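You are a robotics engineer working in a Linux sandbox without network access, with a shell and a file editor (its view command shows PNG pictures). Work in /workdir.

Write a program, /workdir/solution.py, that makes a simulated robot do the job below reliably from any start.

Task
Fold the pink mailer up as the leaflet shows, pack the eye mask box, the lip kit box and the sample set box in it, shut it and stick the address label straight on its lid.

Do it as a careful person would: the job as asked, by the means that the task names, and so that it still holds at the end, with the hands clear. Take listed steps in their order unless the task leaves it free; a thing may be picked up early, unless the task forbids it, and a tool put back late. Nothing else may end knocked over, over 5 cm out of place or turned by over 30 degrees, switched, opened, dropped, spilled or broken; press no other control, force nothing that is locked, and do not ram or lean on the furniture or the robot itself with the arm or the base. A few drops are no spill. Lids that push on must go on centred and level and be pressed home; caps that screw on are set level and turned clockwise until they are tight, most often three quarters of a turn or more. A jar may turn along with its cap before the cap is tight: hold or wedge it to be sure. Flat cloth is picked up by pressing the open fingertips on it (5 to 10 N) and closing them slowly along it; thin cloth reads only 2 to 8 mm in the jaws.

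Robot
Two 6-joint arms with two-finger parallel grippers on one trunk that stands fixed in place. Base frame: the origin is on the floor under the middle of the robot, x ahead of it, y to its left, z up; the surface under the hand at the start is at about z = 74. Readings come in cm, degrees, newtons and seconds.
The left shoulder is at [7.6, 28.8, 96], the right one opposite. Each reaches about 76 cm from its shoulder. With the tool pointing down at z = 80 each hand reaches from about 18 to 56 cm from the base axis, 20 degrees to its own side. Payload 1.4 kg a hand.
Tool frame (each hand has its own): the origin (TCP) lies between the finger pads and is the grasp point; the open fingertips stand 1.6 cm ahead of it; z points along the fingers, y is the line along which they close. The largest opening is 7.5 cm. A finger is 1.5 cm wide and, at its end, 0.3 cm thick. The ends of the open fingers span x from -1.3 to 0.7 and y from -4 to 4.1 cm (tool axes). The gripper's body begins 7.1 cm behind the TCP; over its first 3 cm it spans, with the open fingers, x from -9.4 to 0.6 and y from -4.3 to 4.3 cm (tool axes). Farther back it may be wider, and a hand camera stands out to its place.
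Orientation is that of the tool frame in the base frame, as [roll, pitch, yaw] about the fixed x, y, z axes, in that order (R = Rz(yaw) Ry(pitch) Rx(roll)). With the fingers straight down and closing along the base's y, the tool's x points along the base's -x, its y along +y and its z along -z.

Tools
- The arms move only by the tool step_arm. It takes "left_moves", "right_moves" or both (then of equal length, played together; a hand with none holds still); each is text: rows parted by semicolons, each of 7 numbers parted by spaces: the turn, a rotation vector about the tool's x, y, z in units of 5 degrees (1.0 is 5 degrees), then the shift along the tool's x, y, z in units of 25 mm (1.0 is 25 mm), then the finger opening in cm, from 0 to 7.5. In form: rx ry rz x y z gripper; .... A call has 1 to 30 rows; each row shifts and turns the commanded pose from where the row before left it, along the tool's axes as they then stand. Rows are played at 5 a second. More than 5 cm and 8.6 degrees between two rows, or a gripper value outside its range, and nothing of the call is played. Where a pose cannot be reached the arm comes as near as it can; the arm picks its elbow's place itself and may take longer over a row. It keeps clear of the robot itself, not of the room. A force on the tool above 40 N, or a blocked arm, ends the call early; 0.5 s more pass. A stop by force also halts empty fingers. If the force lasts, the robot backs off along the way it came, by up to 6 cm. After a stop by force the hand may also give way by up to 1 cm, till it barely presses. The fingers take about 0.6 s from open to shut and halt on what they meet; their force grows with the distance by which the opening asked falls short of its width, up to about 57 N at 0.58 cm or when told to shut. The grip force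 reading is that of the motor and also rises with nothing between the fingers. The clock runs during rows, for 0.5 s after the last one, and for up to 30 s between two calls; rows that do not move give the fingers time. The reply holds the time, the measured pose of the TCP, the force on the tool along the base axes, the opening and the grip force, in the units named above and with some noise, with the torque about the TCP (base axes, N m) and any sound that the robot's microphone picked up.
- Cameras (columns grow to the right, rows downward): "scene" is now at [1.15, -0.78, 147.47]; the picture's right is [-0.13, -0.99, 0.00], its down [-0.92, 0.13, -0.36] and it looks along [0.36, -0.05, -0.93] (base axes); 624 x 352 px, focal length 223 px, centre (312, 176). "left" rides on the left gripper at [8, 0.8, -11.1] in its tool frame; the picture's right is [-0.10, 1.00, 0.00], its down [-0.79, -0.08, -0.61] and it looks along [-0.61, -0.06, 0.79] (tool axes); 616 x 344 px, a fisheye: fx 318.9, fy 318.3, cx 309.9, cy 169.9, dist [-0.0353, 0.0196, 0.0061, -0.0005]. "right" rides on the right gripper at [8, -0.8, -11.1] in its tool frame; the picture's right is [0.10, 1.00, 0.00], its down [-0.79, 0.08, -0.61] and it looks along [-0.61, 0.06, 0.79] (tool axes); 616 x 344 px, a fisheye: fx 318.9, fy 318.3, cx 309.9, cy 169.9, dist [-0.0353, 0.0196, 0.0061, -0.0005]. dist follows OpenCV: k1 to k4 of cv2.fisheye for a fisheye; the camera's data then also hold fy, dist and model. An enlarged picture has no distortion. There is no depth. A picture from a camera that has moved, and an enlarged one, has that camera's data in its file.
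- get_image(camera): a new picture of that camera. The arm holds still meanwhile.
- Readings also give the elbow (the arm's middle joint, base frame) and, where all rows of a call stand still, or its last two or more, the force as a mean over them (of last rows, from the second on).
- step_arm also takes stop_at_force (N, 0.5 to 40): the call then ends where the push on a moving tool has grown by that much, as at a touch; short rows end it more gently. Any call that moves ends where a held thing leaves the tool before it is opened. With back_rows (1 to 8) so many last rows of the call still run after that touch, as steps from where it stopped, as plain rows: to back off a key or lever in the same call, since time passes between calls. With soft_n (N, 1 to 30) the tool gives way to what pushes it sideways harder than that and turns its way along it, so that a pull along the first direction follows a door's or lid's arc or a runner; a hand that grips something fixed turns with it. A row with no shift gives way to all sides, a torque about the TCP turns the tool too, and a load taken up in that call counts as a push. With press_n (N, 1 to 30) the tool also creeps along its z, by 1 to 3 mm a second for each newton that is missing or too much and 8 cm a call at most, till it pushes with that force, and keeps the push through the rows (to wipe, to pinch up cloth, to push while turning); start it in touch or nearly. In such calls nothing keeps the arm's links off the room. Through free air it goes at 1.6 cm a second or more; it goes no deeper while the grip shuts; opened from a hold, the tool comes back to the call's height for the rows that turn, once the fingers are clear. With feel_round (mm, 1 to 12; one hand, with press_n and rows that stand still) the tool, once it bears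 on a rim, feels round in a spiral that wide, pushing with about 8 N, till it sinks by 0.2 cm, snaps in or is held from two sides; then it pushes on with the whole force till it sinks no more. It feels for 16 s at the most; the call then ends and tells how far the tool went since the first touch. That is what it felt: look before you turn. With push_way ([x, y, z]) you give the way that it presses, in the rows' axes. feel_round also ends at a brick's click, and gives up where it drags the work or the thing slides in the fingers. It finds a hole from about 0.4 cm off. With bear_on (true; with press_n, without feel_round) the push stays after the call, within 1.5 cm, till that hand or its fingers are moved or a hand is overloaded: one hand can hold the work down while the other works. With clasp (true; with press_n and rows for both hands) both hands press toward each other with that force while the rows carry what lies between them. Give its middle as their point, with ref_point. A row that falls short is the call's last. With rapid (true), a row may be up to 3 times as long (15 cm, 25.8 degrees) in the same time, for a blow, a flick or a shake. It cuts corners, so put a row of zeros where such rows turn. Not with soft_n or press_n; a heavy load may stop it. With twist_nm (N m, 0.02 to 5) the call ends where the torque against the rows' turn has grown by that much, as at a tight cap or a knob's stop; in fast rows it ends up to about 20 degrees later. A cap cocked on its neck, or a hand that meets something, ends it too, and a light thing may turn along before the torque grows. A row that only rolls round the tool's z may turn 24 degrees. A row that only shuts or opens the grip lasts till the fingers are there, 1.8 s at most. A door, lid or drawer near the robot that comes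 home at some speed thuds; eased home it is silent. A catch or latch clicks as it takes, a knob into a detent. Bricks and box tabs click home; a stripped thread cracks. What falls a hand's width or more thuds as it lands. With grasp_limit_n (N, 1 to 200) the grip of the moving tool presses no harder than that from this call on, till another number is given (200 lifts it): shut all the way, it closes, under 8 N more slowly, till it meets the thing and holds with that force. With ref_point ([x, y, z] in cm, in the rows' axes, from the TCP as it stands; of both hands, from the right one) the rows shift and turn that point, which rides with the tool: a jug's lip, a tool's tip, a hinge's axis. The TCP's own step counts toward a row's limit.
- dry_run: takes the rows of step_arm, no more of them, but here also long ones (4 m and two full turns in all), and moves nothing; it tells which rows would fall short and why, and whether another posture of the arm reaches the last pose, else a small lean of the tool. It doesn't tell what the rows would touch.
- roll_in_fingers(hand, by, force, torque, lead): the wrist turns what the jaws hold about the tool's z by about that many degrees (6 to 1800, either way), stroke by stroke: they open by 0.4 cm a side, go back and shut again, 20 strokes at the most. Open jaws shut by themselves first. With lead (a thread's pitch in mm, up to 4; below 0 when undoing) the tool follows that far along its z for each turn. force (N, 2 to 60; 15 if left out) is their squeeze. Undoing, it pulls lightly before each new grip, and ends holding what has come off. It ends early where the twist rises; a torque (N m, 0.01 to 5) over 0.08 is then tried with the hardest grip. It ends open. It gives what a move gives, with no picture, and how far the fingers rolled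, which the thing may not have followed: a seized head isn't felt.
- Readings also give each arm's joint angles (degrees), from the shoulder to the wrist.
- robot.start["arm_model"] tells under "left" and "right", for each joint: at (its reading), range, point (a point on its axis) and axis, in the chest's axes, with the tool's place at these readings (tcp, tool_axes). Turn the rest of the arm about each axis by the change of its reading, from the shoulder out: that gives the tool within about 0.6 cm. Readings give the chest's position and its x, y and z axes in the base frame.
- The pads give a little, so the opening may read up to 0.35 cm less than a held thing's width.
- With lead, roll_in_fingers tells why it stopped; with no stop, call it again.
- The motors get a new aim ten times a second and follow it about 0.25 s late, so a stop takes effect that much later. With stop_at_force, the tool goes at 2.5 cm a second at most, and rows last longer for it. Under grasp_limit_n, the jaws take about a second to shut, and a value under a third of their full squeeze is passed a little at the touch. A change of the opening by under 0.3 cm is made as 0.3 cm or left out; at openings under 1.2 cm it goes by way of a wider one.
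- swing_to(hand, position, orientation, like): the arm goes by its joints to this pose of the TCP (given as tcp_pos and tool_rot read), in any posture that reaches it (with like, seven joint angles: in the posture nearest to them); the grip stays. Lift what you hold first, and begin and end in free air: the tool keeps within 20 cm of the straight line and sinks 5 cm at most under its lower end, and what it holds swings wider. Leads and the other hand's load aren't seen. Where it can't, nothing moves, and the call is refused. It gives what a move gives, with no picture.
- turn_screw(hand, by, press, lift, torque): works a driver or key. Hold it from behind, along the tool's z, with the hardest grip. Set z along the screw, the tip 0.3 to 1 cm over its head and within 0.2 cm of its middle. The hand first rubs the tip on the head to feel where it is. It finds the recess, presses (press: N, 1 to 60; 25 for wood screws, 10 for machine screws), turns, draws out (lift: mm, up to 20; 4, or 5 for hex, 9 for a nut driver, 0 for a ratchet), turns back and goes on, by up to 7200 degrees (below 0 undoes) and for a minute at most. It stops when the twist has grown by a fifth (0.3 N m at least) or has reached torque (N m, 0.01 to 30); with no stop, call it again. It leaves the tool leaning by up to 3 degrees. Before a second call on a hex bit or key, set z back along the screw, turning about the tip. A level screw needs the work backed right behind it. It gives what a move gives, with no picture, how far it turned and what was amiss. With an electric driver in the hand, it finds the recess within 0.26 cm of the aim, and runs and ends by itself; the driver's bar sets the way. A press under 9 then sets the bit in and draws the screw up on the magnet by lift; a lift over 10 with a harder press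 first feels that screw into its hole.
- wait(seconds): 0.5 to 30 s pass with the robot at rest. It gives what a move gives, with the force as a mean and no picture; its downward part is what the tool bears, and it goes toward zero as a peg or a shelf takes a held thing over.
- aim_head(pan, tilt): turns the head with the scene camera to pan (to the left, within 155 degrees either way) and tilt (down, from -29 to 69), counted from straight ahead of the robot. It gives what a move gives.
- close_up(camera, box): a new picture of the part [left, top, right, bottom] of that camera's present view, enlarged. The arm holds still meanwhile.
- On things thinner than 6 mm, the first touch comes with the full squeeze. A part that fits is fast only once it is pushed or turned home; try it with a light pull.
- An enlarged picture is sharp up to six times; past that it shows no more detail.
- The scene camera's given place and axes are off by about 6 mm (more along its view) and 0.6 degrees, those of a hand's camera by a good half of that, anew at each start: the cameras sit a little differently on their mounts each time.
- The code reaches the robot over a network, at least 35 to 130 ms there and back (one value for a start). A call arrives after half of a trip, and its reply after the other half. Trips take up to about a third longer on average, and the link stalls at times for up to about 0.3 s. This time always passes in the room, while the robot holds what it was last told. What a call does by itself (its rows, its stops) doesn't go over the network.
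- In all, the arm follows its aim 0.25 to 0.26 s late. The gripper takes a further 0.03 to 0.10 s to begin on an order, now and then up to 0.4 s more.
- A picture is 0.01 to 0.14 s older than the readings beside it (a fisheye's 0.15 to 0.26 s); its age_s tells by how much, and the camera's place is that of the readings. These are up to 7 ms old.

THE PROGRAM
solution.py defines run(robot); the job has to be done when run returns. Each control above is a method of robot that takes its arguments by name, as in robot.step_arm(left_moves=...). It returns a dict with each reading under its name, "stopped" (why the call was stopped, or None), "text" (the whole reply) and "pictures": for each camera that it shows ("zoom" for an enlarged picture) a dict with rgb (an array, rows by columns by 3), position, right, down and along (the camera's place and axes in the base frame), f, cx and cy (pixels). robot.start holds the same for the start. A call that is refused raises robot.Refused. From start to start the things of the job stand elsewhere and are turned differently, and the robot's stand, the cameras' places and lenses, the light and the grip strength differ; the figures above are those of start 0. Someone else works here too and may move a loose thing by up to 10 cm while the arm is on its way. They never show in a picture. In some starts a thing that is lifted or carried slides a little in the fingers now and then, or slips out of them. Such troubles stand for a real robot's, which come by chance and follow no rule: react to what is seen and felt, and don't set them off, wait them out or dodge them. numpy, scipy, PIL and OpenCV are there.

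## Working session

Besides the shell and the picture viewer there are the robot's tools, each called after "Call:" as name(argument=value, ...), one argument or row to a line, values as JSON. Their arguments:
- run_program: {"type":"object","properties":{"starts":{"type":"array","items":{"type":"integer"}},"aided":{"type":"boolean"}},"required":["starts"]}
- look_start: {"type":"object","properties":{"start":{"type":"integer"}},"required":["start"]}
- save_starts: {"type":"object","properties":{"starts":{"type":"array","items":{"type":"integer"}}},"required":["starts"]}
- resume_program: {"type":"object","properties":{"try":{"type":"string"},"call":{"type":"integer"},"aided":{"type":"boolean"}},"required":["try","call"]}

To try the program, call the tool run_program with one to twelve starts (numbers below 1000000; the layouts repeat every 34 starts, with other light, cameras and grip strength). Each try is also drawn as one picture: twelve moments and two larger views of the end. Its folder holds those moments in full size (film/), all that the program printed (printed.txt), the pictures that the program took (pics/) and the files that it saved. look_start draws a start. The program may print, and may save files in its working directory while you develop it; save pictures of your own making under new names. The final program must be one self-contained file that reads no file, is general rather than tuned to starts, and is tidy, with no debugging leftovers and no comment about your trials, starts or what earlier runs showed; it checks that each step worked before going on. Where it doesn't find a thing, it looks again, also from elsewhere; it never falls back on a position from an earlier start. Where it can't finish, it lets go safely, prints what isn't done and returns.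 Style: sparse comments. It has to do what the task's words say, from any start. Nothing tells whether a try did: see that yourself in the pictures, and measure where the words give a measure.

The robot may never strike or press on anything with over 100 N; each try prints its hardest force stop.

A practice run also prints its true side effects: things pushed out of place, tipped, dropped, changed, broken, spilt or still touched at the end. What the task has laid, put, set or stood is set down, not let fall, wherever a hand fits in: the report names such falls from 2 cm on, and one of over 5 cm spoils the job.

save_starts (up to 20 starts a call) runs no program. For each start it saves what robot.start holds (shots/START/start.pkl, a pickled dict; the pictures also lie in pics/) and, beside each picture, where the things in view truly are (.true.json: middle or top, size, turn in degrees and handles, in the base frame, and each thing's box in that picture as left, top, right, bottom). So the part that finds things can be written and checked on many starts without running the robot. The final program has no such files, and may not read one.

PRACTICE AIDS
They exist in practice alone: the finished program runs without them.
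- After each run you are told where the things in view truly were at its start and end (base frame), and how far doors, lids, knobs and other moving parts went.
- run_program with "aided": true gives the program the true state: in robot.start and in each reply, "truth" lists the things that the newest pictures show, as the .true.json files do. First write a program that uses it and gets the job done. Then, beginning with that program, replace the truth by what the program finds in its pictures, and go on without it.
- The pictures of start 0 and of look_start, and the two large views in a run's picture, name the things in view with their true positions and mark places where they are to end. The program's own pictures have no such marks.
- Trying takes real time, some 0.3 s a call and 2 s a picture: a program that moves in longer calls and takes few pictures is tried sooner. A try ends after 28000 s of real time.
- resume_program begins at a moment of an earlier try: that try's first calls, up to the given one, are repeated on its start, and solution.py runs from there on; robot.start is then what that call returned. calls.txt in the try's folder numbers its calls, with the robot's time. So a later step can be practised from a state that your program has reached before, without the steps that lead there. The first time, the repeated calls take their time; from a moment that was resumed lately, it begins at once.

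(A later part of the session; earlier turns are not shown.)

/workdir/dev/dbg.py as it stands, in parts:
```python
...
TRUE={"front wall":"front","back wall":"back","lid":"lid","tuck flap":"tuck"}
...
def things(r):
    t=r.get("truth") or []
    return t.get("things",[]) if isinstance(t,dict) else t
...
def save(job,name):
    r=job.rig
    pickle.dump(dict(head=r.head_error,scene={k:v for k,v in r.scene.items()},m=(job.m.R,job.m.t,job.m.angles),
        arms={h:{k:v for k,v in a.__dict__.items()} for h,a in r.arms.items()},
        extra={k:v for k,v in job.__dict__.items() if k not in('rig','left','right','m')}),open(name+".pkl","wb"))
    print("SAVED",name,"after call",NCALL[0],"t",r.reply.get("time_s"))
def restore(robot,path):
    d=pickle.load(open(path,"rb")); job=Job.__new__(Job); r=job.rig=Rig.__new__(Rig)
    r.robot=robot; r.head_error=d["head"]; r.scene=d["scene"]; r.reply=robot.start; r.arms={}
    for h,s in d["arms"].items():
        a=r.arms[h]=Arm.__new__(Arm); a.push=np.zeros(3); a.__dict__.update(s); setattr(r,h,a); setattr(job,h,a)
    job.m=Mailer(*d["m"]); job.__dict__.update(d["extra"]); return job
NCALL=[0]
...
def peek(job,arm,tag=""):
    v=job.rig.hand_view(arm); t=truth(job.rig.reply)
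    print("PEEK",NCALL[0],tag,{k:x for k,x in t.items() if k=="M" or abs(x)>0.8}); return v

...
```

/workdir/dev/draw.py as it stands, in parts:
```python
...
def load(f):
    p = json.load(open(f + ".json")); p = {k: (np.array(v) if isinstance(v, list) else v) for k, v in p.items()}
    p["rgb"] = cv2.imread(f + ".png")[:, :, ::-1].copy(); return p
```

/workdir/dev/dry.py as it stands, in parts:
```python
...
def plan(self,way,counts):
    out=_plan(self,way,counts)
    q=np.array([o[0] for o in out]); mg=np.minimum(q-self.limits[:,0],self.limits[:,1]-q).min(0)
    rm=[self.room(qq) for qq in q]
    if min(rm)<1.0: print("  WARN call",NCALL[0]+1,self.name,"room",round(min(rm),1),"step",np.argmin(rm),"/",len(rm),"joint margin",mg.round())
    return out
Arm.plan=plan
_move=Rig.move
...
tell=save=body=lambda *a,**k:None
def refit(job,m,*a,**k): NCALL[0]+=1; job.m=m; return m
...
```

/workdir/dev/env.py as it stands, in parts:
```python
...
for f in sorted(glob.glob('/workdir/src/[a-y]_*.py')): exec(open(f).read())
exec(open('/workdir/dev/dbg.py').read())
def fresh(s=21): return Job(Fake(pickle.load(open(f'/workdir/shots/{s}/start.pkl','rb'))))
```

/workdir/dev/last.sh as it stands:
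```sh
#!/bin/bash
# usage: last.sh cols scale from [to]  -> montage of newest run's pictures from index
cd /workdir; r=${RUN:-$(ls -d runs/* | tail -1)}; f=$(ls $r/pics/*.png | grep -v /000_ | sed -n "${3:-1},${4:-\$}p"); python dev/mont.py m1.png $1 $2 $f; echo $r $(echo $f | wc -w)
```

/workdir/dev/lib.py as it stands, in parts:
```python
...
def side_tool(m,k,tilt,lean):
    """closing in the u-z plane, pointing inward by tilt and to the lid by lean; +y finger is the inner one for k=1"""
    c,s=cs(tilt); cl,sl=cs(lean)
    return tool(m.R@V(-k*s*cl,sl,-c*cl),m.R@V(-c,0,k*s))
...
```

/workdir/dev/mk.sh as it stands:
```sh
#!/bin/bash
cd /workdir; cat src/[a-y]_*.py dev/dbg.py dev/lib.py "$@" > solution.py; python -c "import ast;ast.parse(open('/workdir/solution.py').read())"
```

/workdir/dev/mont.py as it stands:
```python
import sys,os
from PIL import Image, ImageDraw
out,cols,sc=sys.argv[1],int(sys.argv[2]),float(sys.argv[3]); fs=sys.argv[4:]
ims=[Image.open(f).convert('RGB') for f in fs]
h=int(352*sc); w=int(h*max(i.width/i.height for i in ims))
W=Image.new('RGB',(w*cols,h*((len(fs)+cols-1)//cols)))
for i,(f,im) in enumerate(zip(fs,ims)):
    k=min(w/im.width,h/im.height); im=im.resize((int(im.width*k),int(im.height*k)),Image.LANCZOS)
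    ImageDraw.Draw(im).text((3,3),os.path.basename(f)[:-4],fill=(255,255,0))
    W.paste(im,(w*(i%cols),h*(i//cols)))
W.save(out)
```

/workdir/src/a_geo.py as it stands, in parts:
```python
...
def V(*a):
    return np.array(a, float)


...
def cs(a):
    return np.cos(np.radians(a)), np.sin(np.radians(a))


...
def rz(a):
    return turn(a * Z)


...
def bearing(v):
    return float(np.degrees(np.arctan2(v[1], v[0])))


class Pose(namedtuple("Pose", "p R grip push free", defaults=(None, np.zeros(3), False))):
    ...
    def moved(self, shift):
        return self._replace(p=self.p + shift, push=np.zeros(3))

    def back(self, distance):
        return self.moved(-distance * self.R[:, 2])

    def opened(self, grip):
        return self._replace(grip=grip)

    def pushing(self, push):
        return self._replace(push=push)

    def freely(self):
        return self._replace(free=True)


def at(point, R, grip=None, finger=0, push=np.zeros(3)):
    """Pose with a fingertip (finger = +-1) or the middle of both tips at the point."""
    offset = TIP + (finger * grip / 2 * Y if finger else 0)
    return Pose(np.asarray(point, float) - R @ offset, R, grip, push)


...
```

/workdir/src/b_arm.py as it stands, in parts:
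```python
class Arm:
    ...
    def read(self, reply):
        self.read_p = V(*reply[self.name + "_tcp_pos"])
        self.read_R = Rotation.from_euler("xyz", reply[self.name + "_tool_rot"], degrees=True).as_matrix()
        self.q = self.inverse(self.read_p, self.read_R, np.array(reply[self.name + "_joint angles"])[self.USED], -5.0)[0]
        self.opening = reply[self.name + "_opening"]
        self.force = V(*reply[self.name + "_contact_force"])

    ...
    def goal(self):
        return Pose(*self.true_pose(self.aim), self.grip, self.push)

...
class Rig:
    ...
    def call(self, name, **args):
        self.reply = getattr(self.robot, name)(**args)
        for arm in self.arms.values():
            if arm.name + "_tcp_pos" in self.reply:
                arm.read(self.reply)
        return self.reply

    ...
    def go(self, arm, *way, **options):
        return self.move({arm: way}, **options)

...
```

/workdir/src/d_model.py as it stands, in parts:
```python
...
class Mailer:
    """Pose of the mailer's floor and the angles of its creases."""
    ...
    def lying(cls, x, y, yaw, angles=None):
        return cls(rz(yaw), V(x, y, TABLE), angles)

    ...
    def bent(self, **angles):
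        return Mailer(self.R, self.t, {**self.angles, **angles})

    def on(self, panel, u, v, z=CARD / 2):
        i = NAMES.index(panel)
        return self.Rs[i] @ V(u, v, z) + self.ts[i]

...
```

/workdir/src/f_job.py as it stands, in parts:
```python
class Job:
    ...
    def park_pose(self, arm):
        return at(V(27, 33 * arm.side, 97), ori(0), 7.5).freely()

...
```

Call:
resume_program(
  try="044_start4",
  call=145,
  aided=true,
)

```text
start 4: the program ran to its end; ended at 490 s after 33 calls; force stops 0; side effects: parcel left back ear is still touched; parcel right inner is still touched; picture: runs/047_start4/film.png
truly, at the start (base frame, cm): pink mailer middle [36.6, -5.0, 74.1], turned -91.0 degrees; eye mask box middle [46.0, -43.1, 74.8], turned -52.0 degrees; pink mailer inside top [37.0, -5.0, 74.3], turned -91.0 degrees; lip kit box middle [29.1, -38.5, 74.8], turned -45.0 degrees; sample set box middle [51.3, -26.4, 74.8], turned 76.0 degrees; address label middle [39.3, 32.5, 81.5], turned -111.0 degrees; pink mailer right inner wall middle [36.3, -24.4, 74.1], turned to 0.0 degrees (shut 90.0, open 0.0); label feeder middle [42.6, 31.2, 77.7], turned -111.0 degrees; pink mailer right wall top middle [36.4, -21.0, 74.1], turned to 0.0 degrees (shut 90.0, open 0.0); pink mailer right front ear middle [27.5, -16.5, 74.1], turned to -0.0 degrees (shut 90.0, open 0.0); pink mailer right outer wall middle [36.4, -17.5, 74.1], turned to -0.0 degrees (shut 90.0, open 0.0); pink mailer right back ear middle [45.4, -16.8, 74.1], turned to 0.0 degrees (shut 90.0, open 0.0); pink mailer front wall middle [27.6, -4.9, 74.1], turned to 0.0 degrees (shut 90.0, open 0.0); pink mailer left inner wall middle [37.0, 14.4, 74.1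], turned to 0.0 degrees (shut 90.0, open 0.0); mailer leaflet middle [63.4, 36.2, 87.3], turned -90.0 degrees; pink mailer left wall top middle [36.9, 11.0, 74.1], turned to 0.0 degrees (shut 90.0, open 0.0)
truly, at the end (base frame, cm): pink mailer middle [37.2, -7.0, 74.1], turned -89.0 degrees; eye mask box middle [46.0, -43.1, 74.8], turned -52.0 degrees; pink mailer inside top [37.6, -7.0, 74.3], turned -89.0 degrees; lip kit box middle [29.1, -38.5, 74.8], turned -45.0 degrees; sample set box middle [51.3, -26.4, 74.8], turned 76.0 degrees; address label middle [39.3, 32.5, 81.5], turned -111.0 degrees; pink mailer right front ear middle [33.6, -16.0, 77.5], turned to 90.0 degrees (shut 90.0, open 0.0); pink mailer left back ear middle [40.7, 2.0, 77.4], turned to 91.1 degrees (shut 90.0, open 0.0); pink mailer right outer wall middle [37.3, -16.3, 77.3], turned to 90.5 degrees (shut 90.0, open 0.0); pink mailer right inner wall middle [37.3, -15.6, 77.7], turned to 120.7 degrees (shut 90.0, open 0.0); pink mailer left front ear middle [33.4, 1.6, 77.5], turned to 98.8 degrees (shut 90.0, open 0.0); pink mailer left outer wall middle [37.1, 5.5, 74.2], turned to 0.6 degrees (shut 90.0, open 0.0); pink mailer right wall top middle [37.3, -15.9, 80.6], turned to 58.7 degrees (shut 90.0, open 0.0); pink mailer right back ear middle [40.9, -15.9, 77.4], turned to 90.0 degrees (shut 90.0, open 0.0); pink mailer left wall top middle [37.1, 9.0, 74.2], turned to 0.0 degrees (shut 90.0, open 0.0); pink mailer left lid wing middle [44.5, 3.6, 86.2], turned to -1.5 degrees (shut 90.0, open 0.0)
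truly, parts that move: pink mailer right inner wall turns from 90 (shut) to 0 (open) degrees: 0 at the start, 0 to 121 on the way, 120.7 at the end; pink mailer right wall top turns from 90 (shut) to 0 (open) degrees: 0 at the start, 0 to 59.9 on the way, 58.7 at the end; pink mailer right front ear turns from 90 (shut) to 0 (open) degrees: -0 at the start, -0 to 90 on the way, 90 at the end; pink mailer right outer wall turns from 90 (shut) to 0 (open) degrees: -0 at the start, -0 to 90.5 on the way, 90.5 at the end; pink mailer right back ear turns from 90 (shut) to 0 (open) degrees: 0 at the start, 0 to 90 on the way, 90 at the end; pink mailer front wall turns from 90 (shut) to 0 (open) degrees: 0 at the start, 0 to 90.6 on the way, 89.8 at the end; pink mailer left inner wall turns from 90 (shut) to 0 (open) degrees: 0 at the start, -0.1 to 0 on the way, -0.1 at the end; pink mailer left wall top turns from 90 (shut) to 0 (open) degrees: 0 at the start, 0 to 0 on the way, 0 at the end
gL': -1.5}
pinch [163] left tip [-9.04  2.12  3.49] goal [-8.99  2.38  3.53] F [-1.41 -0.36  1.  ] dq [ 0.12 -0.1   0.18  0.32 -0.16  0.17] open 0.23
SEE 164  {'M': ([37.3, -7.0, 74.2], -89.0, 0), 'innerR': 119.9, 'outerR': 90.4, 'topR': 59.6, 'earBL': 90.5, 'earFR': 89.9, 'earBR': 90.0, 'earFL': 98.9, 'wingL': -1.5}
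0 [165] left tip [-8.84  2.06  3.47] goal [-8.99  1.8   2.8 ] F [1.16 2.17 2.1 ] dq [-0.39 -0.84 -0.38  0.48 -0.65 -0.44] open 0.2
SEE 166  {'M': ([37.3, -7.0, 74.2], -89.0, 0), 'innerR': 119.9, 'outerR': 90.4, 'topR': 59.6, 'earBL': 90.6, 'earFR': 89.9, 'earBR': 90.0, 'earFL': 98.9, 'wingL': -1.5}
8 [167] left tip [-8.8   1.86  3.26] goal [-8.99  1.8   2.8 ] F [-0.51 -0.49 10.  ] dq [-0.15 -0.58 -0.32  0.52 -0.61 -0.18] open 0.2
SEE 168  {'M': ([37.3, -7.0, 74.2], -89.0, 1), 'innerR': 119.9, 'outerR': 90.4, 'topR': 59.6, 'earBL': 90.7, 'earFR': 89.9, 'earBR': 90.0, 'earFL': 98.9, 'wingL': -1.5}
16 [169] left tip [-8.91  1.62  3.05] goal [-8.99  1.8   2.8 ] F [-0.17  0.71 19.6 ] dq [-0.   -0.42 -0.17  0.73 -0.6  -0.18] open 0.2
SEE 170  {'M': ([37.3, -7.0, 74.2], -89.0, 1), 'innerR': 119.9, 'outerR': 90.4, 'topR': 59.6, 'earBL': 90.8, 'earFR': 89.9, 'earBR': 90.0, 'earFL': 98.9, 'wingL': -1.5}
SAVED upright after call 170 t None
drag [171] right tip [ 8.64 -0.43  3.43] goal [ 8.63 -0.33  3.58] F [-1.48  0.54  3.1 ] dq [-0.22 -0.22  1.12 -1.28  0.37 -1.15] open 0.82
PEEK 172  {'M': ([37.3, -7.0, 74.1], -89.0, 0), 'innerR': 119.7, 'outerR': 90.4, 'topR': 59.9, 'earBL': 91.0, 'earFR': 89.9, 'earBR': 90.0, 'earFL': 98.9, 'wingL': -1.5}
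drag [173] right tip [ 8.75 -0.6   3.31] goal [ 8.63 -0.33  3.58] F [-1.01  3.23  9.9 ] dq [-0.3  -0.13  1.2  -1.03  0.28 -1.2 ] open 0.82
PEEK 174  {'M': ([37.3, -7.0, 74.1], -89.0, 0), 'innerR': 119.7, 'outerR': 90.4, 'topR': 59.9, 'earBL': 91.0, 'earFR': 89.9, 'earBR': 90.0, 'earFL': 98.9, 'wingL': -1.5}
   NOTE 175 right hand out of reach, approached as far as the arm can: row 1 (row 1: the arm would meet the robot's body; short by 0.3 cm and 1.0 degrees)
drag [175] right tip [ 8.83 -0.63  3.26] goal [ 9.24 -0.64  3.27] F [-0.23  2.41 12.9 ] dq [0. 0. 0. 0. 0. 0.] open 0.82
PEEK 176  {'M': ([37.3, -7.0, 74.1], -89.0, 0), 'innerR': 119.7, 'outerR': 90.4, 'topR': 59.9, 'earBL': 91.0, 'earFR': 89.9, 'earBR': 90.0, 'earFL': 98.9, 'wingL': -1.5}
PEEK 178 open {'M': ([37.2, -7.0, 74.1], -89.0, 0), 'earFR': 90.0, 'earBL': 91.1, 'outerR': 90.5, 'innerR': 120.8, 'earFL': 98.8, 'topR': 58.5, 'earBR': 90.0, 'wingL': -1.5}
```

```bash
cd /workdir && head -14 runs/047_start4/printed.txt | cut -c1-220; dev/last.sh 3 0.7 1 12
```

```text
shut [146] right tip [ 8.96 -0.58  3.84] goal [ 9.02 -0.51  3.59] F [1.15 0.69 1.  ] dq [ 0.07 -0.9   0.99 -0.43  0.96 -0.59] open 0.92
SEE 149  {'M': ([37.2, -6.8, 74.3], -89.0, 1), 'innerR': 120.4, 'outerR': 90.4, 'topR': 59.2, 'earFR': 89.9, 'earBR': 90.0, 'front': 90.4, 'wingR': -9.9, 'back': 81.9}
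   FIT [36.54 -7.17 74.  ] -89.0 tilt 0 {'front': (89, 1.5), 'back': (81, 0.2)} 0.71 171
 [151] left tip [-5.68  4.92  1.24] goal [-5.49  5.68  1.99] F [-1.95 -2.67  0.9 ] dq [ 0.12  0.32  0.41  1.   -0.67  0.06] open 0.0
SEE 152  {'M': ([37.6, -7.0, 74.2], -90.0, 1), 'innerR': 120.1, 'outerR': 90.4, 'topR': 59.5, 'earBL': 159.8, 'earFR': 89.9, 'earBR': 90.0, 'back': 82.0, 'earFL': 1.1}
front [156] left tip [-5.76 -4.8   3.37] goal [-5.41 -5.31  3.79] F [ 0.86  3.19 -0.2 ] dq [-0.21  0.44 -0.13 -0.33  1.46 -0.42] open 0.0
SEE 157  {'M': ([37.3, -7.0, 74.2], -89.0, 0), 'innerR': 119.9, 'earFL': 171.7, 'outerR': 90.4, 'topR': 59.7, 'earFR': 89.9, 'earBR': 90.0, 'front': 90.0, 'earBL': 91.6}
SEE 160  {'M': ([37.3, -7.0, 74.2], -89.0, 0), 'innerR': 119.9, 'outerR': 90.4, 'topR': 59.6, 'earFR': 89.9, 'earBR': 90.0, 'front': 89.8, 'wingR': -9.9, 'back': 82.1, 'earFL': 98.9, 'wingL': -1.5}
   FIT [36.59 -7.38 74.  ] -88.5 tilt 0 {'front': (88, 1.3), 'back': (82, 0.7), 'earBL': (90, 8.0), 'earFL': (90, 8.0)} 0.61 105
SAVED leftears after call 160 t None
PEEK 162  {'M': ([37.3, -7.0, 74.2], -89.0, 0), 'innerR': 119.9, 'outerR': 90.4, 'topR': 59.6, 'earBL': 91.6, 'earFR': 89.9, 'earBR': 90.0, 'earFL': 98.9, 'wingL': -1.5}
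pinch [163] left tip [-9.04  2.12  3.49] goal [-8.99  2.38  3.53] F [-1.41 -0.36  1.  ] dq [ 0.12 -0.1   0.18  0.32 -0.16  0.17] open 0.23
SEE 164  {'M': ([37.3, -7.0, 74.2], -89.0, 0), 'innerR': 119.9, 'outerR': 90.4, 'topR': 59.6, 'earBL': 90.5, 'earFR': 89.9, 'earBR': 90.0, 'earFL': 98.9, 'wingL': -1.5}
0 [165] left tip [-8.84  2.06  3.47] goal [-8.99  1.8   2.8 ] F [1.16 2.17 2.1 ] dq [-0.39 -0.84 -0.38  0.48 -0.65 -0.44] open 0.2
runs/047_start4 12
```

View /workdir/m1.png

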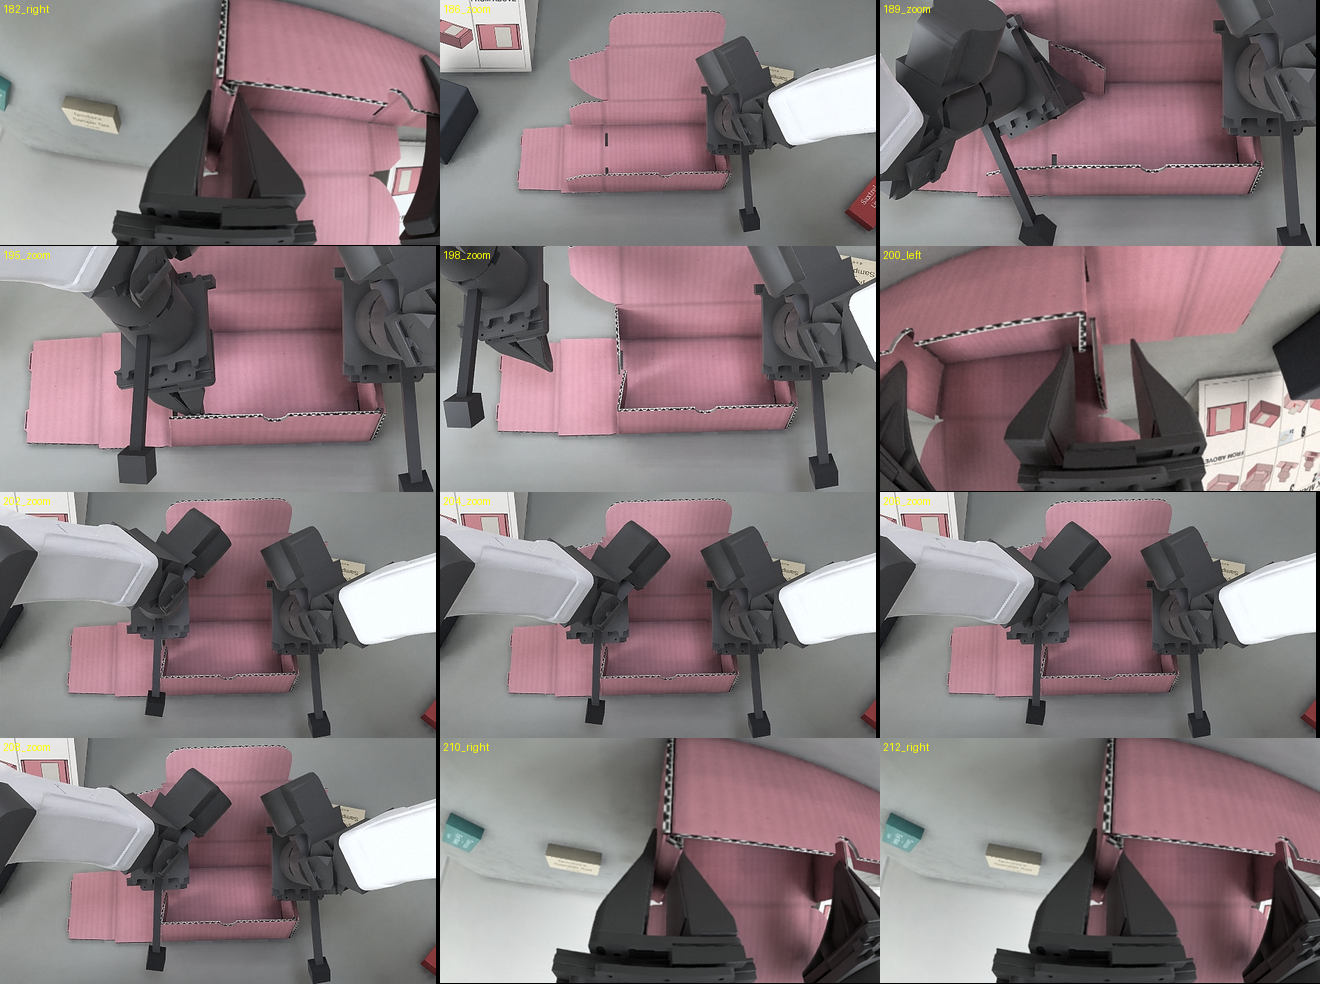

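```bash
cd /workdir && head -12 runs/040_start4/printed.txt | cut -c1-220; dev/last.sh 2 1 10 14; python - <<'EOF'
import json,glob
for f in sorted(glob.glob('/workdir/runs/047_start4/pics/*'))[-4:]: print(f)
EOF
```

```text
press [82] left tip [-5.55 -6.4   1.6 ] goal [-5.43 -6.59  0.94] F [-2.99 -1.29  7.1 ] dq [-0.23 -1.09 -0.25  1.12  0.16  0.06] open 0.26
SEE 84  {'M': ([41.1, 0.6, 74.3], -95.0, 1), 'earFL': 1.2, 'front': 76.0, 'earBL': -1.1, 'back': 63.9, 'earFR': 83.7, 'earBR': 87.8}
   FIT [40.35  0.13] -94.9 {'front': (80, 3.8), 'back': (63, 0.7), 'earBR': (88, 6.0), 'earFR': (84, 6.0), 'wingR': (-6, 2.8)} 0.56 126
H2 [85] left tip [-4.39 -5.49  4.06] goal [-4.5  -5.83  3.95] F [ 0.15 -0.59  1.6 ] dq [ 0.03 -0.13  0.01 -0.7   0.22 -0.32] open 0.2
PEEK 87  {'M': ([41.3, -0.6, 75.5], -95.0, 12), 'earBR': 87.8, 'earFL': 1.2, 'front': 77.3, 'earFR': 83.6, 'back': 64.2, 'topR': 1.0, 'wingR': -9.9}
SEE 89 pulled {'M': ([41.5, -0.2, 75.4], -94.0, 12), 'earBR': 92.6, 'earFR': 83.6, 'earFL': 1.2, 'outerR': 2.6, 'front': 77.6, 'topR': 0.9, 'back': 78.4, 'wingR': -9.9}
SEE 92  {'M': ([41.5, -0.3, 75.4], -94.0, 12), 'earFL': 1.2, 'front': 77.7, 'earBL': -1.1, 'back': 75.8, 'earFR': 83.6, 'earBR': 88.0}
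   FIT [41.94 -0.79] -94.0 {'front': (90, 2.9), 'back': (71, 0.6), 'earBR': (88, 6.0), 'earFR': (84, 6.0), 'wingR': (-3, 3.1)} 0.34 78
SAVED ready after call 92 t None
 [93] left tip [ -3.55 -11.48  13.15] goal [ -4.48 -12.06  13.13] F [-2.51 -1.38  0.2 ] dq [ 0.19 -0.55 -0.28 -2.09 -0.14 -0.16] open 0.2
SEE 94  {'M': ([37.6, 1.5, 81.8], -88.0, 47), 'earFL': 1.2, 'front': 84.7, 'earBL': -1.1, 'back': 74.7, 'earFR': 82.9, 'earBR': 87.2}
SEE 97  {'M': ([42.4, -1.1, 75.2], -94.0, 10), 'earFL': 1.2, 'front': 82.3, 'earBL': -1.1, 'back': 73.9, 'earFR': 82.9, 'earBR': 87.2}
runs/047_start4 5
/workdir/runs/047_start4/pics/215_right.json
/workdir/runs/047_start4/pics/215_right.png
/workdir/runs/047_start4/pics/217_right.json
/workdir/runs/047_start4/pics/217_right.png
```

View /workdir/runs/047_start4/film.png

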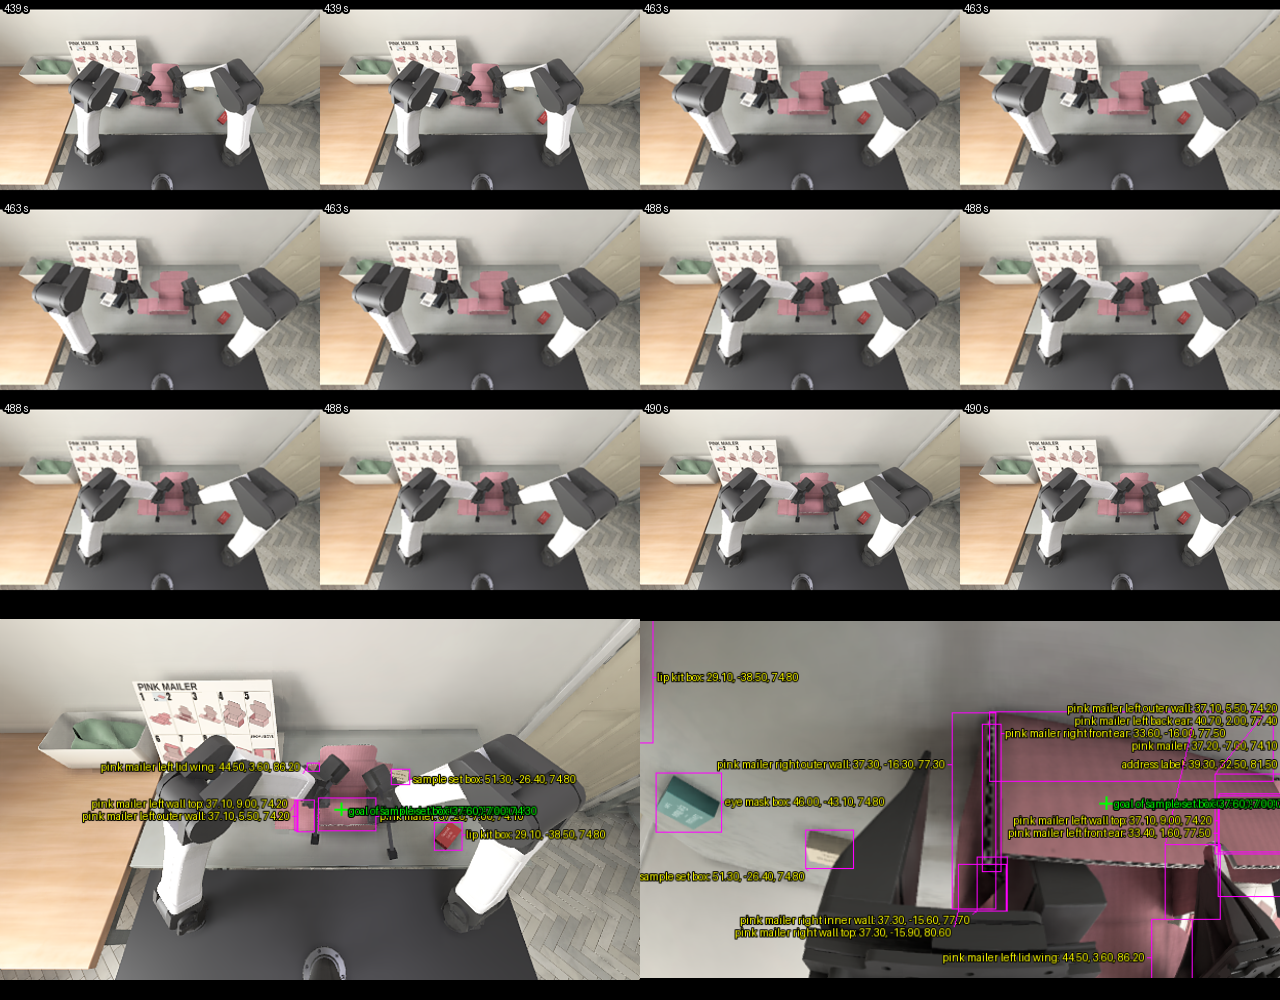

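View /workdir/m1.png

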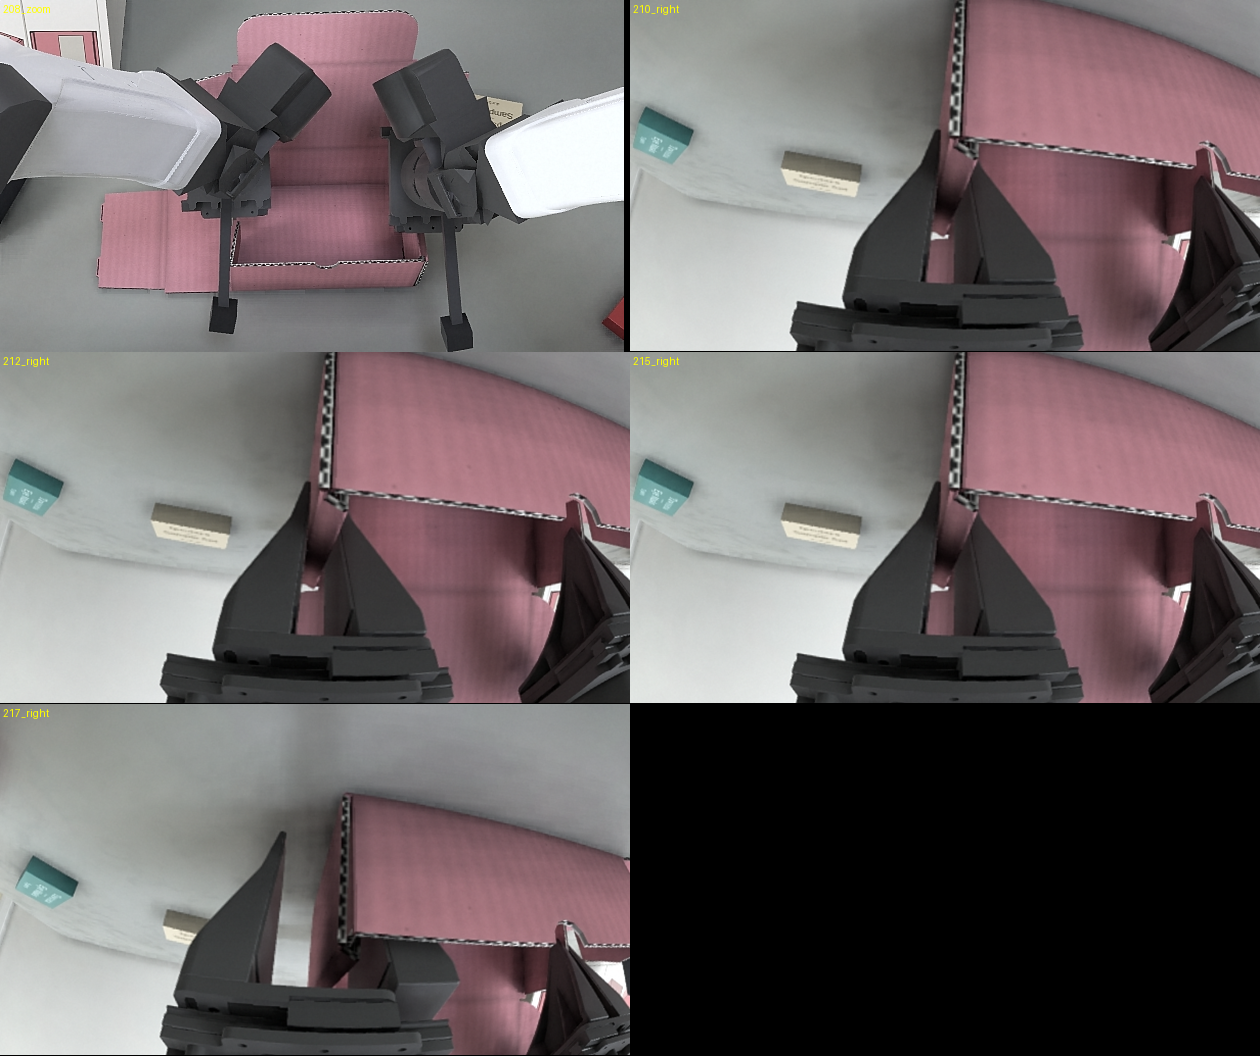

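```bash
cd /workdir && python - <<'EOF'
import re
s=open('/workdir/dev/dbg.py').read()
s=s.replace('''    return out
def draw''','''    if "M" in out:
        c,yaw=V(*out["M"][0]),out["M"][1]
        for t in things(r):
            n=TRUE.get(t["name"][12:],""); w={"B":"back","F":"front"}.get(n[3:4])
            if n[:3]=="ear" and w not in out and out.get(n,0)>80 and "centre" in t:
                p=(V(*t["centre"])-c)@rz(yaw); out[w+"~"]=round(bearing((abs(p[1])-5.9,p[2]))-40.6)
    return out
def draw''',1)
open('/workdir/dev/dbg.py','w').write(s)
EOF
python -c "
import json;d=json.load(open('/workdir/shots/4/pics/000_scene.true.json'));d=d if isinstance(d,list) else d['things'];print([t for t in d if 'ear' in t['name']][0])"
cat > dev/e.py <<'EOF'
def run(robot):
    job=restore(robot,"/workdir/runs/047_start4/leftears.pkl"); NCALL[0]=160; rig=job.rig; m=job.m
    L,Rt=job.left,job.right; A=Rt.goal
    def bp(th,g): return at(m.bent(back=th,earBL=90).on("earBL",-8.98-4.4,5.9+2.8),side_tool(m,-1,0,30+(th-90)*0.4),g)
    S=bp(81,4); rig.go(L,S.back(7).freely(),S)
    rig.go(L,*[bp(81,0)]*4)
    C=bp(92,0).pushing(-18*Z); rig.go(L,C,C); tell(job,L); peek(job,L)
    for N in (8,5,3):
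        rig.go(Rt,*[A]*8,grasp_limit_n=N); tell(job,L,N); print(Rt.opening,rig.reply["right_gripper_force"]); peek(job,L)
    rig.go(Rt,*[A]*5,grasp_limit_n=8); save(job,"upright")
    for F in (8,14):
        rig.go(Rt,A.pushing(-F*Z),A.pushing(-F*Z)); tell(job,Rt,"drag",1); peek(job,Rt)
    C=Rt.pose; rig.go(Rt,C.opened(0),*[C.opened(3)]*4); peek(job,Rt,"open")
EOF
dev/mk.sh dev/e.py && python dev/dry.py
```

```text
{'name': 'pink mailer right front ear', 'centre': [27.5, -16.5, 74.1], 'handles': [[27.9, -18.6, 74.1]], 'moves': 'turns', 'axis': [-1.0, 0.02, 0.0], 'pivot': [27.4, -13.9, 74.1], 'now': -0.0, 'shut_open': [90.0, 0.0], 'box': [346, 206, 365, 225]}
0.0 0
0.0 0
0.0 0
dry ok 177
```

Call:
resume_program(
  try="047_start4",
  call=160,
  aided=true,
)

```text
start 4: the program ran to its end; ended at 496 s after 17 calls; force stops 0; side effects: parcel left back ear is still touched; parcel right inner is still touched; parcel left front ear is still touched; picture: runs/048_start4/film.png
truly, at the start (base frame, cm): pink mailer middle [36.6, -5.0, 74.1], turned -91.0 degrees; eye mask box middle [46.0, -43.1, 74.8], turned -52.0 degrees; pink mailer inside top [37.0, -5.0, 74.3], turned -91.0 degrees; lip kit box middle [29.1, -38.5, 74.8], turned -45.0 degrees; sample set box middle [51.3, -26.4, 74.8], turned 76.0 degrees; address label middle [39.3, 32.5, 81.5], turned -111.0 degrees; pink mailer right inner wall middle [36.3, -24.4, 74.1], turned to 0.0 degrees (shut 90.0, open 0.0); label feeder middle [42.6, 31.2, 77.7], turned -111.0 degrees; pink mailer right wall top middle [36.4, -21.0, 74.1], turned to 0.0 degrees (shut 90.0, open 0.0); pink mailer right front ear middle [27.5, -16.5, 74.1], turned to -0.0 degrees (shut 90.0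, open 0.0); pink mailer right outer wall middle [36.4, -17.5, 74.1], turned to -0.0 degrees (shut 90.0, open 0.0); pink mailer right back ear middle [45.4, -16.8, 74.1], turned to 0.0 degrees (shut 90.0, open 0.0); pink mailer front wall middle [27.6, -4.9, 74.1], turned to 0.0 degrees (shut 90.0, open 0.0); pink mailer left inner wall middle [37.0, 14.4, 74.1], turned to 0.0 degrees (shut 90.0, open 0.0); mailer leaflet middle [63.4, 36.2, 87.3], turned -90.0 degrees; pink mailer left wall top middle [36.9, 11.0, 74.1], turned to 0.0 degrees (shut 90.0, open 0.0)
truly, at the end (base frame, cm): pink mailer middle [37.3, -7.0, 74.1], turned -89.0 degrees; eye mask box middle [46.0, -43.1, 74.8], turned -52.0 degrees; pink mailer inside top [37.7, -7.0, 74.3], turned -89.0 degrees; lip kit box middle [29.1, -38.5, 74.8], turned -45.0 degrees; sample set box middle [51.3, -26.4, 74.8], turned 76.0 degrees; address label middle [39.3, 32.5, 81.5], turned -111.0 degrees; pink mailer right inner wall middle [37.4, -14.9, 77.9], turned to 111.9 degrees (shut 90.0, open 0.0); pink mailer right outer wall middle [37.4, -16.3, 77.3], turned to 89.5 degrees (shut 90.0, open 0.0); pink mailer right wall top middle [37.4, -16.1, 80.7], turned to 50.7 degrees (shut 90.0, open 0.0); pink mailer left back ear middle [40.5, 2.0, 77.2], turned to 91.0 degrees (shut 90.0, open 0.0); pink mailer right front ear middle [33.6, -16.0, 77.5], turned to 89.4 degrees (shut 90.0, open 0.0); pink mailer left front ear middle [33.4, 1.6, 77.5], turned to 99.2 degrees (shut 90.0, open 0.0); pink mailer right back ear middle [40.7, -15.9, 77.2], turned to 89.5 degrees (shut 90.0, open 0.0); pink mailer left outer wall middle [37.2, 5.5, 74.2], turned to 0.6 degrees (shut 90.0, open 0.0); pink mailer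 left wall top middle [37.1, 9.0, 74.2], turned to 0.0 degrees (shut 90.0, open 0.0); pink mailer left lid wing middle [43.3, 3.6, 86.3], turned to -1.5 degrees (shut 90.0, open 0.0)
truly, parts that move: pink mailer right inner wall turns from 90 (shut) to 0 (open) degrees: 0 at the start, 0 to 121 on the way, 111.9 at the end; pink mailer right wall top turns from 90 (shut) to 0 (open) degrees: 0 at the start, 0 to 59.9 on the way, 50.7 at the end; pink mailer right front ear turns from 90 (shut) to 0 (open) degrees: -0 at the start, -0 to 90 on the way, 89.4 at the end; pink mailer right outer wall turns from 90 (shut) to 0 (open) degrees: -0 at the start, -0 to 90.4 on the way, 89.5 at the end; pink mailer right back ear turns from 90 (shut) to 0 (open) degrees: 0 at the start, 0 to 90 on the way, 89.5 at the end; pink mailer front wall turns from 90 (shut) to 0 (open) degrees: 0 at the start, 0 to 90.6 on the way, 89.8 at the end; pink mailer left inner wall turns from 90 (shut) to 0 (open) degrees: 0 at the start, -0.1 to 0 on the way, -0.1 at the end; pink mailer left wall top turns from 90 (shut) to 0 (open) degrees: 0 at the start, 0 to 0 on the way, 0 at the end
 [163] left tip [-9.12  1.07  2.95] goal [-8.99  1.4   2.79] F [ 0.21 -0.2  21.  ] dq [-0.1  -0.36 -0.24  1.39 -0.76 -0.16] open 0.2
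PEEK 164  {'M': ([37.3, -7.0, 74.2], -89.0, 1), 'innerR': 120.0, 'outerR': 90.4, 'topR': 59.6, 'earFR': 89.9, 'earBL': 90.9, 'earFL': 98.9, 'earBR': 90.0, 'wingL': -1.5, 'front~': 90, 'back~': 83}
8 [165] left tip [-9.11  1.08  2.94] goal [-8.99  1.4   2.79] F [-0.73 -1.48 20.1 ] dq [ 0.03 -0.37 -0.1   1.13 -0.46 -0.19] open 0.2
0.82 32.9
PEEK 166  {'M': ([37.3, -7.0, 74.2], -89.0, 1), 'innerR': 119.9, 'outerR': 90.4, 'topR': 59.6, 'earFR': 89.9, 'earBL': 90.9, 'earFL': 98.9, 'earBR': 90.0, 'wingL': -1.5, 'front~': 90, 'back~': 83}
5 [167] left tip [-9.11  1.08  2.93] goal [-8.99  1.4   2.79] F [-0.21 -0.99 21.1 ] dq [ 0.09 -0.33 -0.12  1.14 -0.29 -0.13] open 0.23
0.82 33.3
PEEK 168  {'M': ([37.3, -7.0, 74.2], -89.0, 1), 'innerR': 119.9, 'outerR': 90.4, 'topR': 59.6, 'earFR': 89.9, 'earBL': 90.9, 'earFL': 98.9, 'earBR': 90.0, 'wingL': -1.5, 'front~': 91, 'back~': 83}
3 [169] left tip [-9.1   1.1   2.93] goal [-8.99  1.4   2.79] F [-0.53 -1.78 20.4 ] dq [ 0.13 -0.33 -0.09  1.05 -0.21 -0.13] open 0.23
0.82 32.9
PEEK 170  {'M': ([37.3, -7.0, 74.2], -89.0, 1), 'innerR': 119.9, 'outerR': 90.4, 'topR': 59.6, 'earFR': 89.9, 'earBL': 90.9, 'earFL': 98.9, 'earBR': 90.0, 'wingL': -1.5, 'front~': 91, 'back~': 83}
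SAVED upright after call 171 t 490.8
drag [172] right tip [ 8.77 -0.35  3.43] goal [ 8.64 -0.34  3.57] F [-0.96  1.63  3.2 ] dq [-0.53 -0.19  1.07 -1.34  0.21 -1.43] open 0.82
PEEK 173  {'M': ([37.3, -7.0, 74.1], -89.0, 0), 'innerR': 119.7, 'outerR': 90.4, 'topR': 59.8, 'earFR': 90.0, 'earBL': 91.2, 'earFL': 98.9, 'earBR': 90.0, 'wingL': -1.5, 'front~': 90, 'back~': 85}
drag [174] right tip [ 8.81 -0.54  3.28] goal [ 8.64 -0.34  3.57] F [ 0.46  1.89 11.3 ] dq [-0.41 -0.01  1.1  -1.07  0.26 -1.37] open 0.82
PEEK 175  {'M': ([37.3, -7.0, 74.1], -89.0, 0), 'innerR': 119.7, 'outerR': 90.4, 'topR': 59.9, 'earFR': 90.0, 'earBL': 91.2, 'earFL': 98.9, 'earBR': 90.0, 'wingL': -1.5, 'front~': 90, 'back~': 85}
PEEK 177 open {'M': ([37.3, -7.0, 74.1], -89.0, 0), 'innerR': 111.9, 'outerR': 89.5, 'topR': 50.7, 'earBL': 91.0, 'earFR': 89.4, 'earFL': 99.2, 'earBR': 89.5, 'wingL': -1.5, 'back~': 90, 'front~': 82}
```

```bash
cd /workdir && cat > dev/e.py <<'EOF'
def run(robot):
    job=restore(robot,"/workdir/runs/044_start4/drag.pkl"); NCALL[0]=145; rig=job.rig; m=m0=job.m
    L,Rt=job.left,job.right
    def G(tag): print("GRIP",tag,NCALL[0],Rt.opening,rig.reply["right_gripper_force"])
    def P(mm,u,z,g): return at(mm(u,-0.5,z),side_tool(mm,1,0,30),g,1)
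    A=P(m0,9.0,3.6,0)
    rig.go(Rt,A.opened(1.6),*[A]*12,grasp_limit_n=7); G("shut")
    rig.call("wait",seconds=2); G("wait")
    B=L.goal.opened(2.5); rig.go(L,B,B,B,B.back(7),job.park_pose(L)); G("L off")
    m1=Mailer.lying(37,-7,-90); A=P(m1,9.0,3.6,0); rig.go(Rt,A,A,speed=1); G("carried")
    m=refit(job,m1.bent(front=90,back=81,outerR=90,topR=58,innerR=120,earBR=90,earFR=90,wingR=-10),dict(front=2,back=3))
    U=-m.R[:,0]
    def back(a): return at(m.bent(earBL=a).on("earBL",-8.98-3.5,5.9+1.8,-0.35),side_tool(m,-1,45,np.interp(a,(0,130),(0,40))),0)
    S=back(-20)
    rig.go(L,S.moved(6*U+6*Z).freely(),S._replace(p=S.p+4*U),S); G("L")
    rig.go(L,*[back(a) for a in range(0,181,15)],speed=2); G("ear")
    rig.call("wait",seconds=3)
    rig.go(L,*[back(a) for a in range(150,59,-15)],back(60).moved(4*U+6*Z))
    def front(a): c,s=cs(a); return at(m(-9-3.6*c-0.4*s,-5.9+3.6*s-0.6*c,3.8),side_tool(m,-1,20,np.interp(a,(0,120),(10,0))),0)
    S=front(-30)
    rig.go(L,S.moved(8*Z).freely(),S)
    rig.go(L,*[front(a) for a in range(-15,181,15)],speed=2)
    rig.go(L,*[front(a) for a in range(165,59,-15)],front(60).moved(4*U+8*Z)); G("ears")
    m=refit(job,m.bent(earBL=90,earFL=90),dict(front=2,back=2,earBL=8,earFL=8),uvz=(-4,0,3),half=24); save(job,"leftears")
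    def bp(th,g): return at(m.bent(back=th,earBL=90).on("earBL",-8.98-4.0,5.9+2.8),side_tool(m,-1,0,26+(th-90)*0.4),g)
    S=bp(81,4); rig.go(L,S.back(7).freely(),S)
    rig.go(L,*[bp(81,0)]*4); G("pinch")
    for F in (8,16,28):
        C=bp(92,0).pushing(-F*Z); rig.go(L,C,C); tell(job,L,F); G(F); peek(job,L)
    save(job,"upright")
    for F in (8,14):
        rig.go(Rt,A.pushing(-F*Z),A.pushing(-F*Z)); tell(job,Rt,"drag",1); G(F); peek(job,Rt)
    C=Rt.pose; rig.go(Rt,C.opened(0),*[C.opened(3)]*4); peek(job,Rt,"open")
EOF
dev/mk.sh dev/e.py && python dev/dry.py | grep -v GRIP
```

```text
dry ok 172
```

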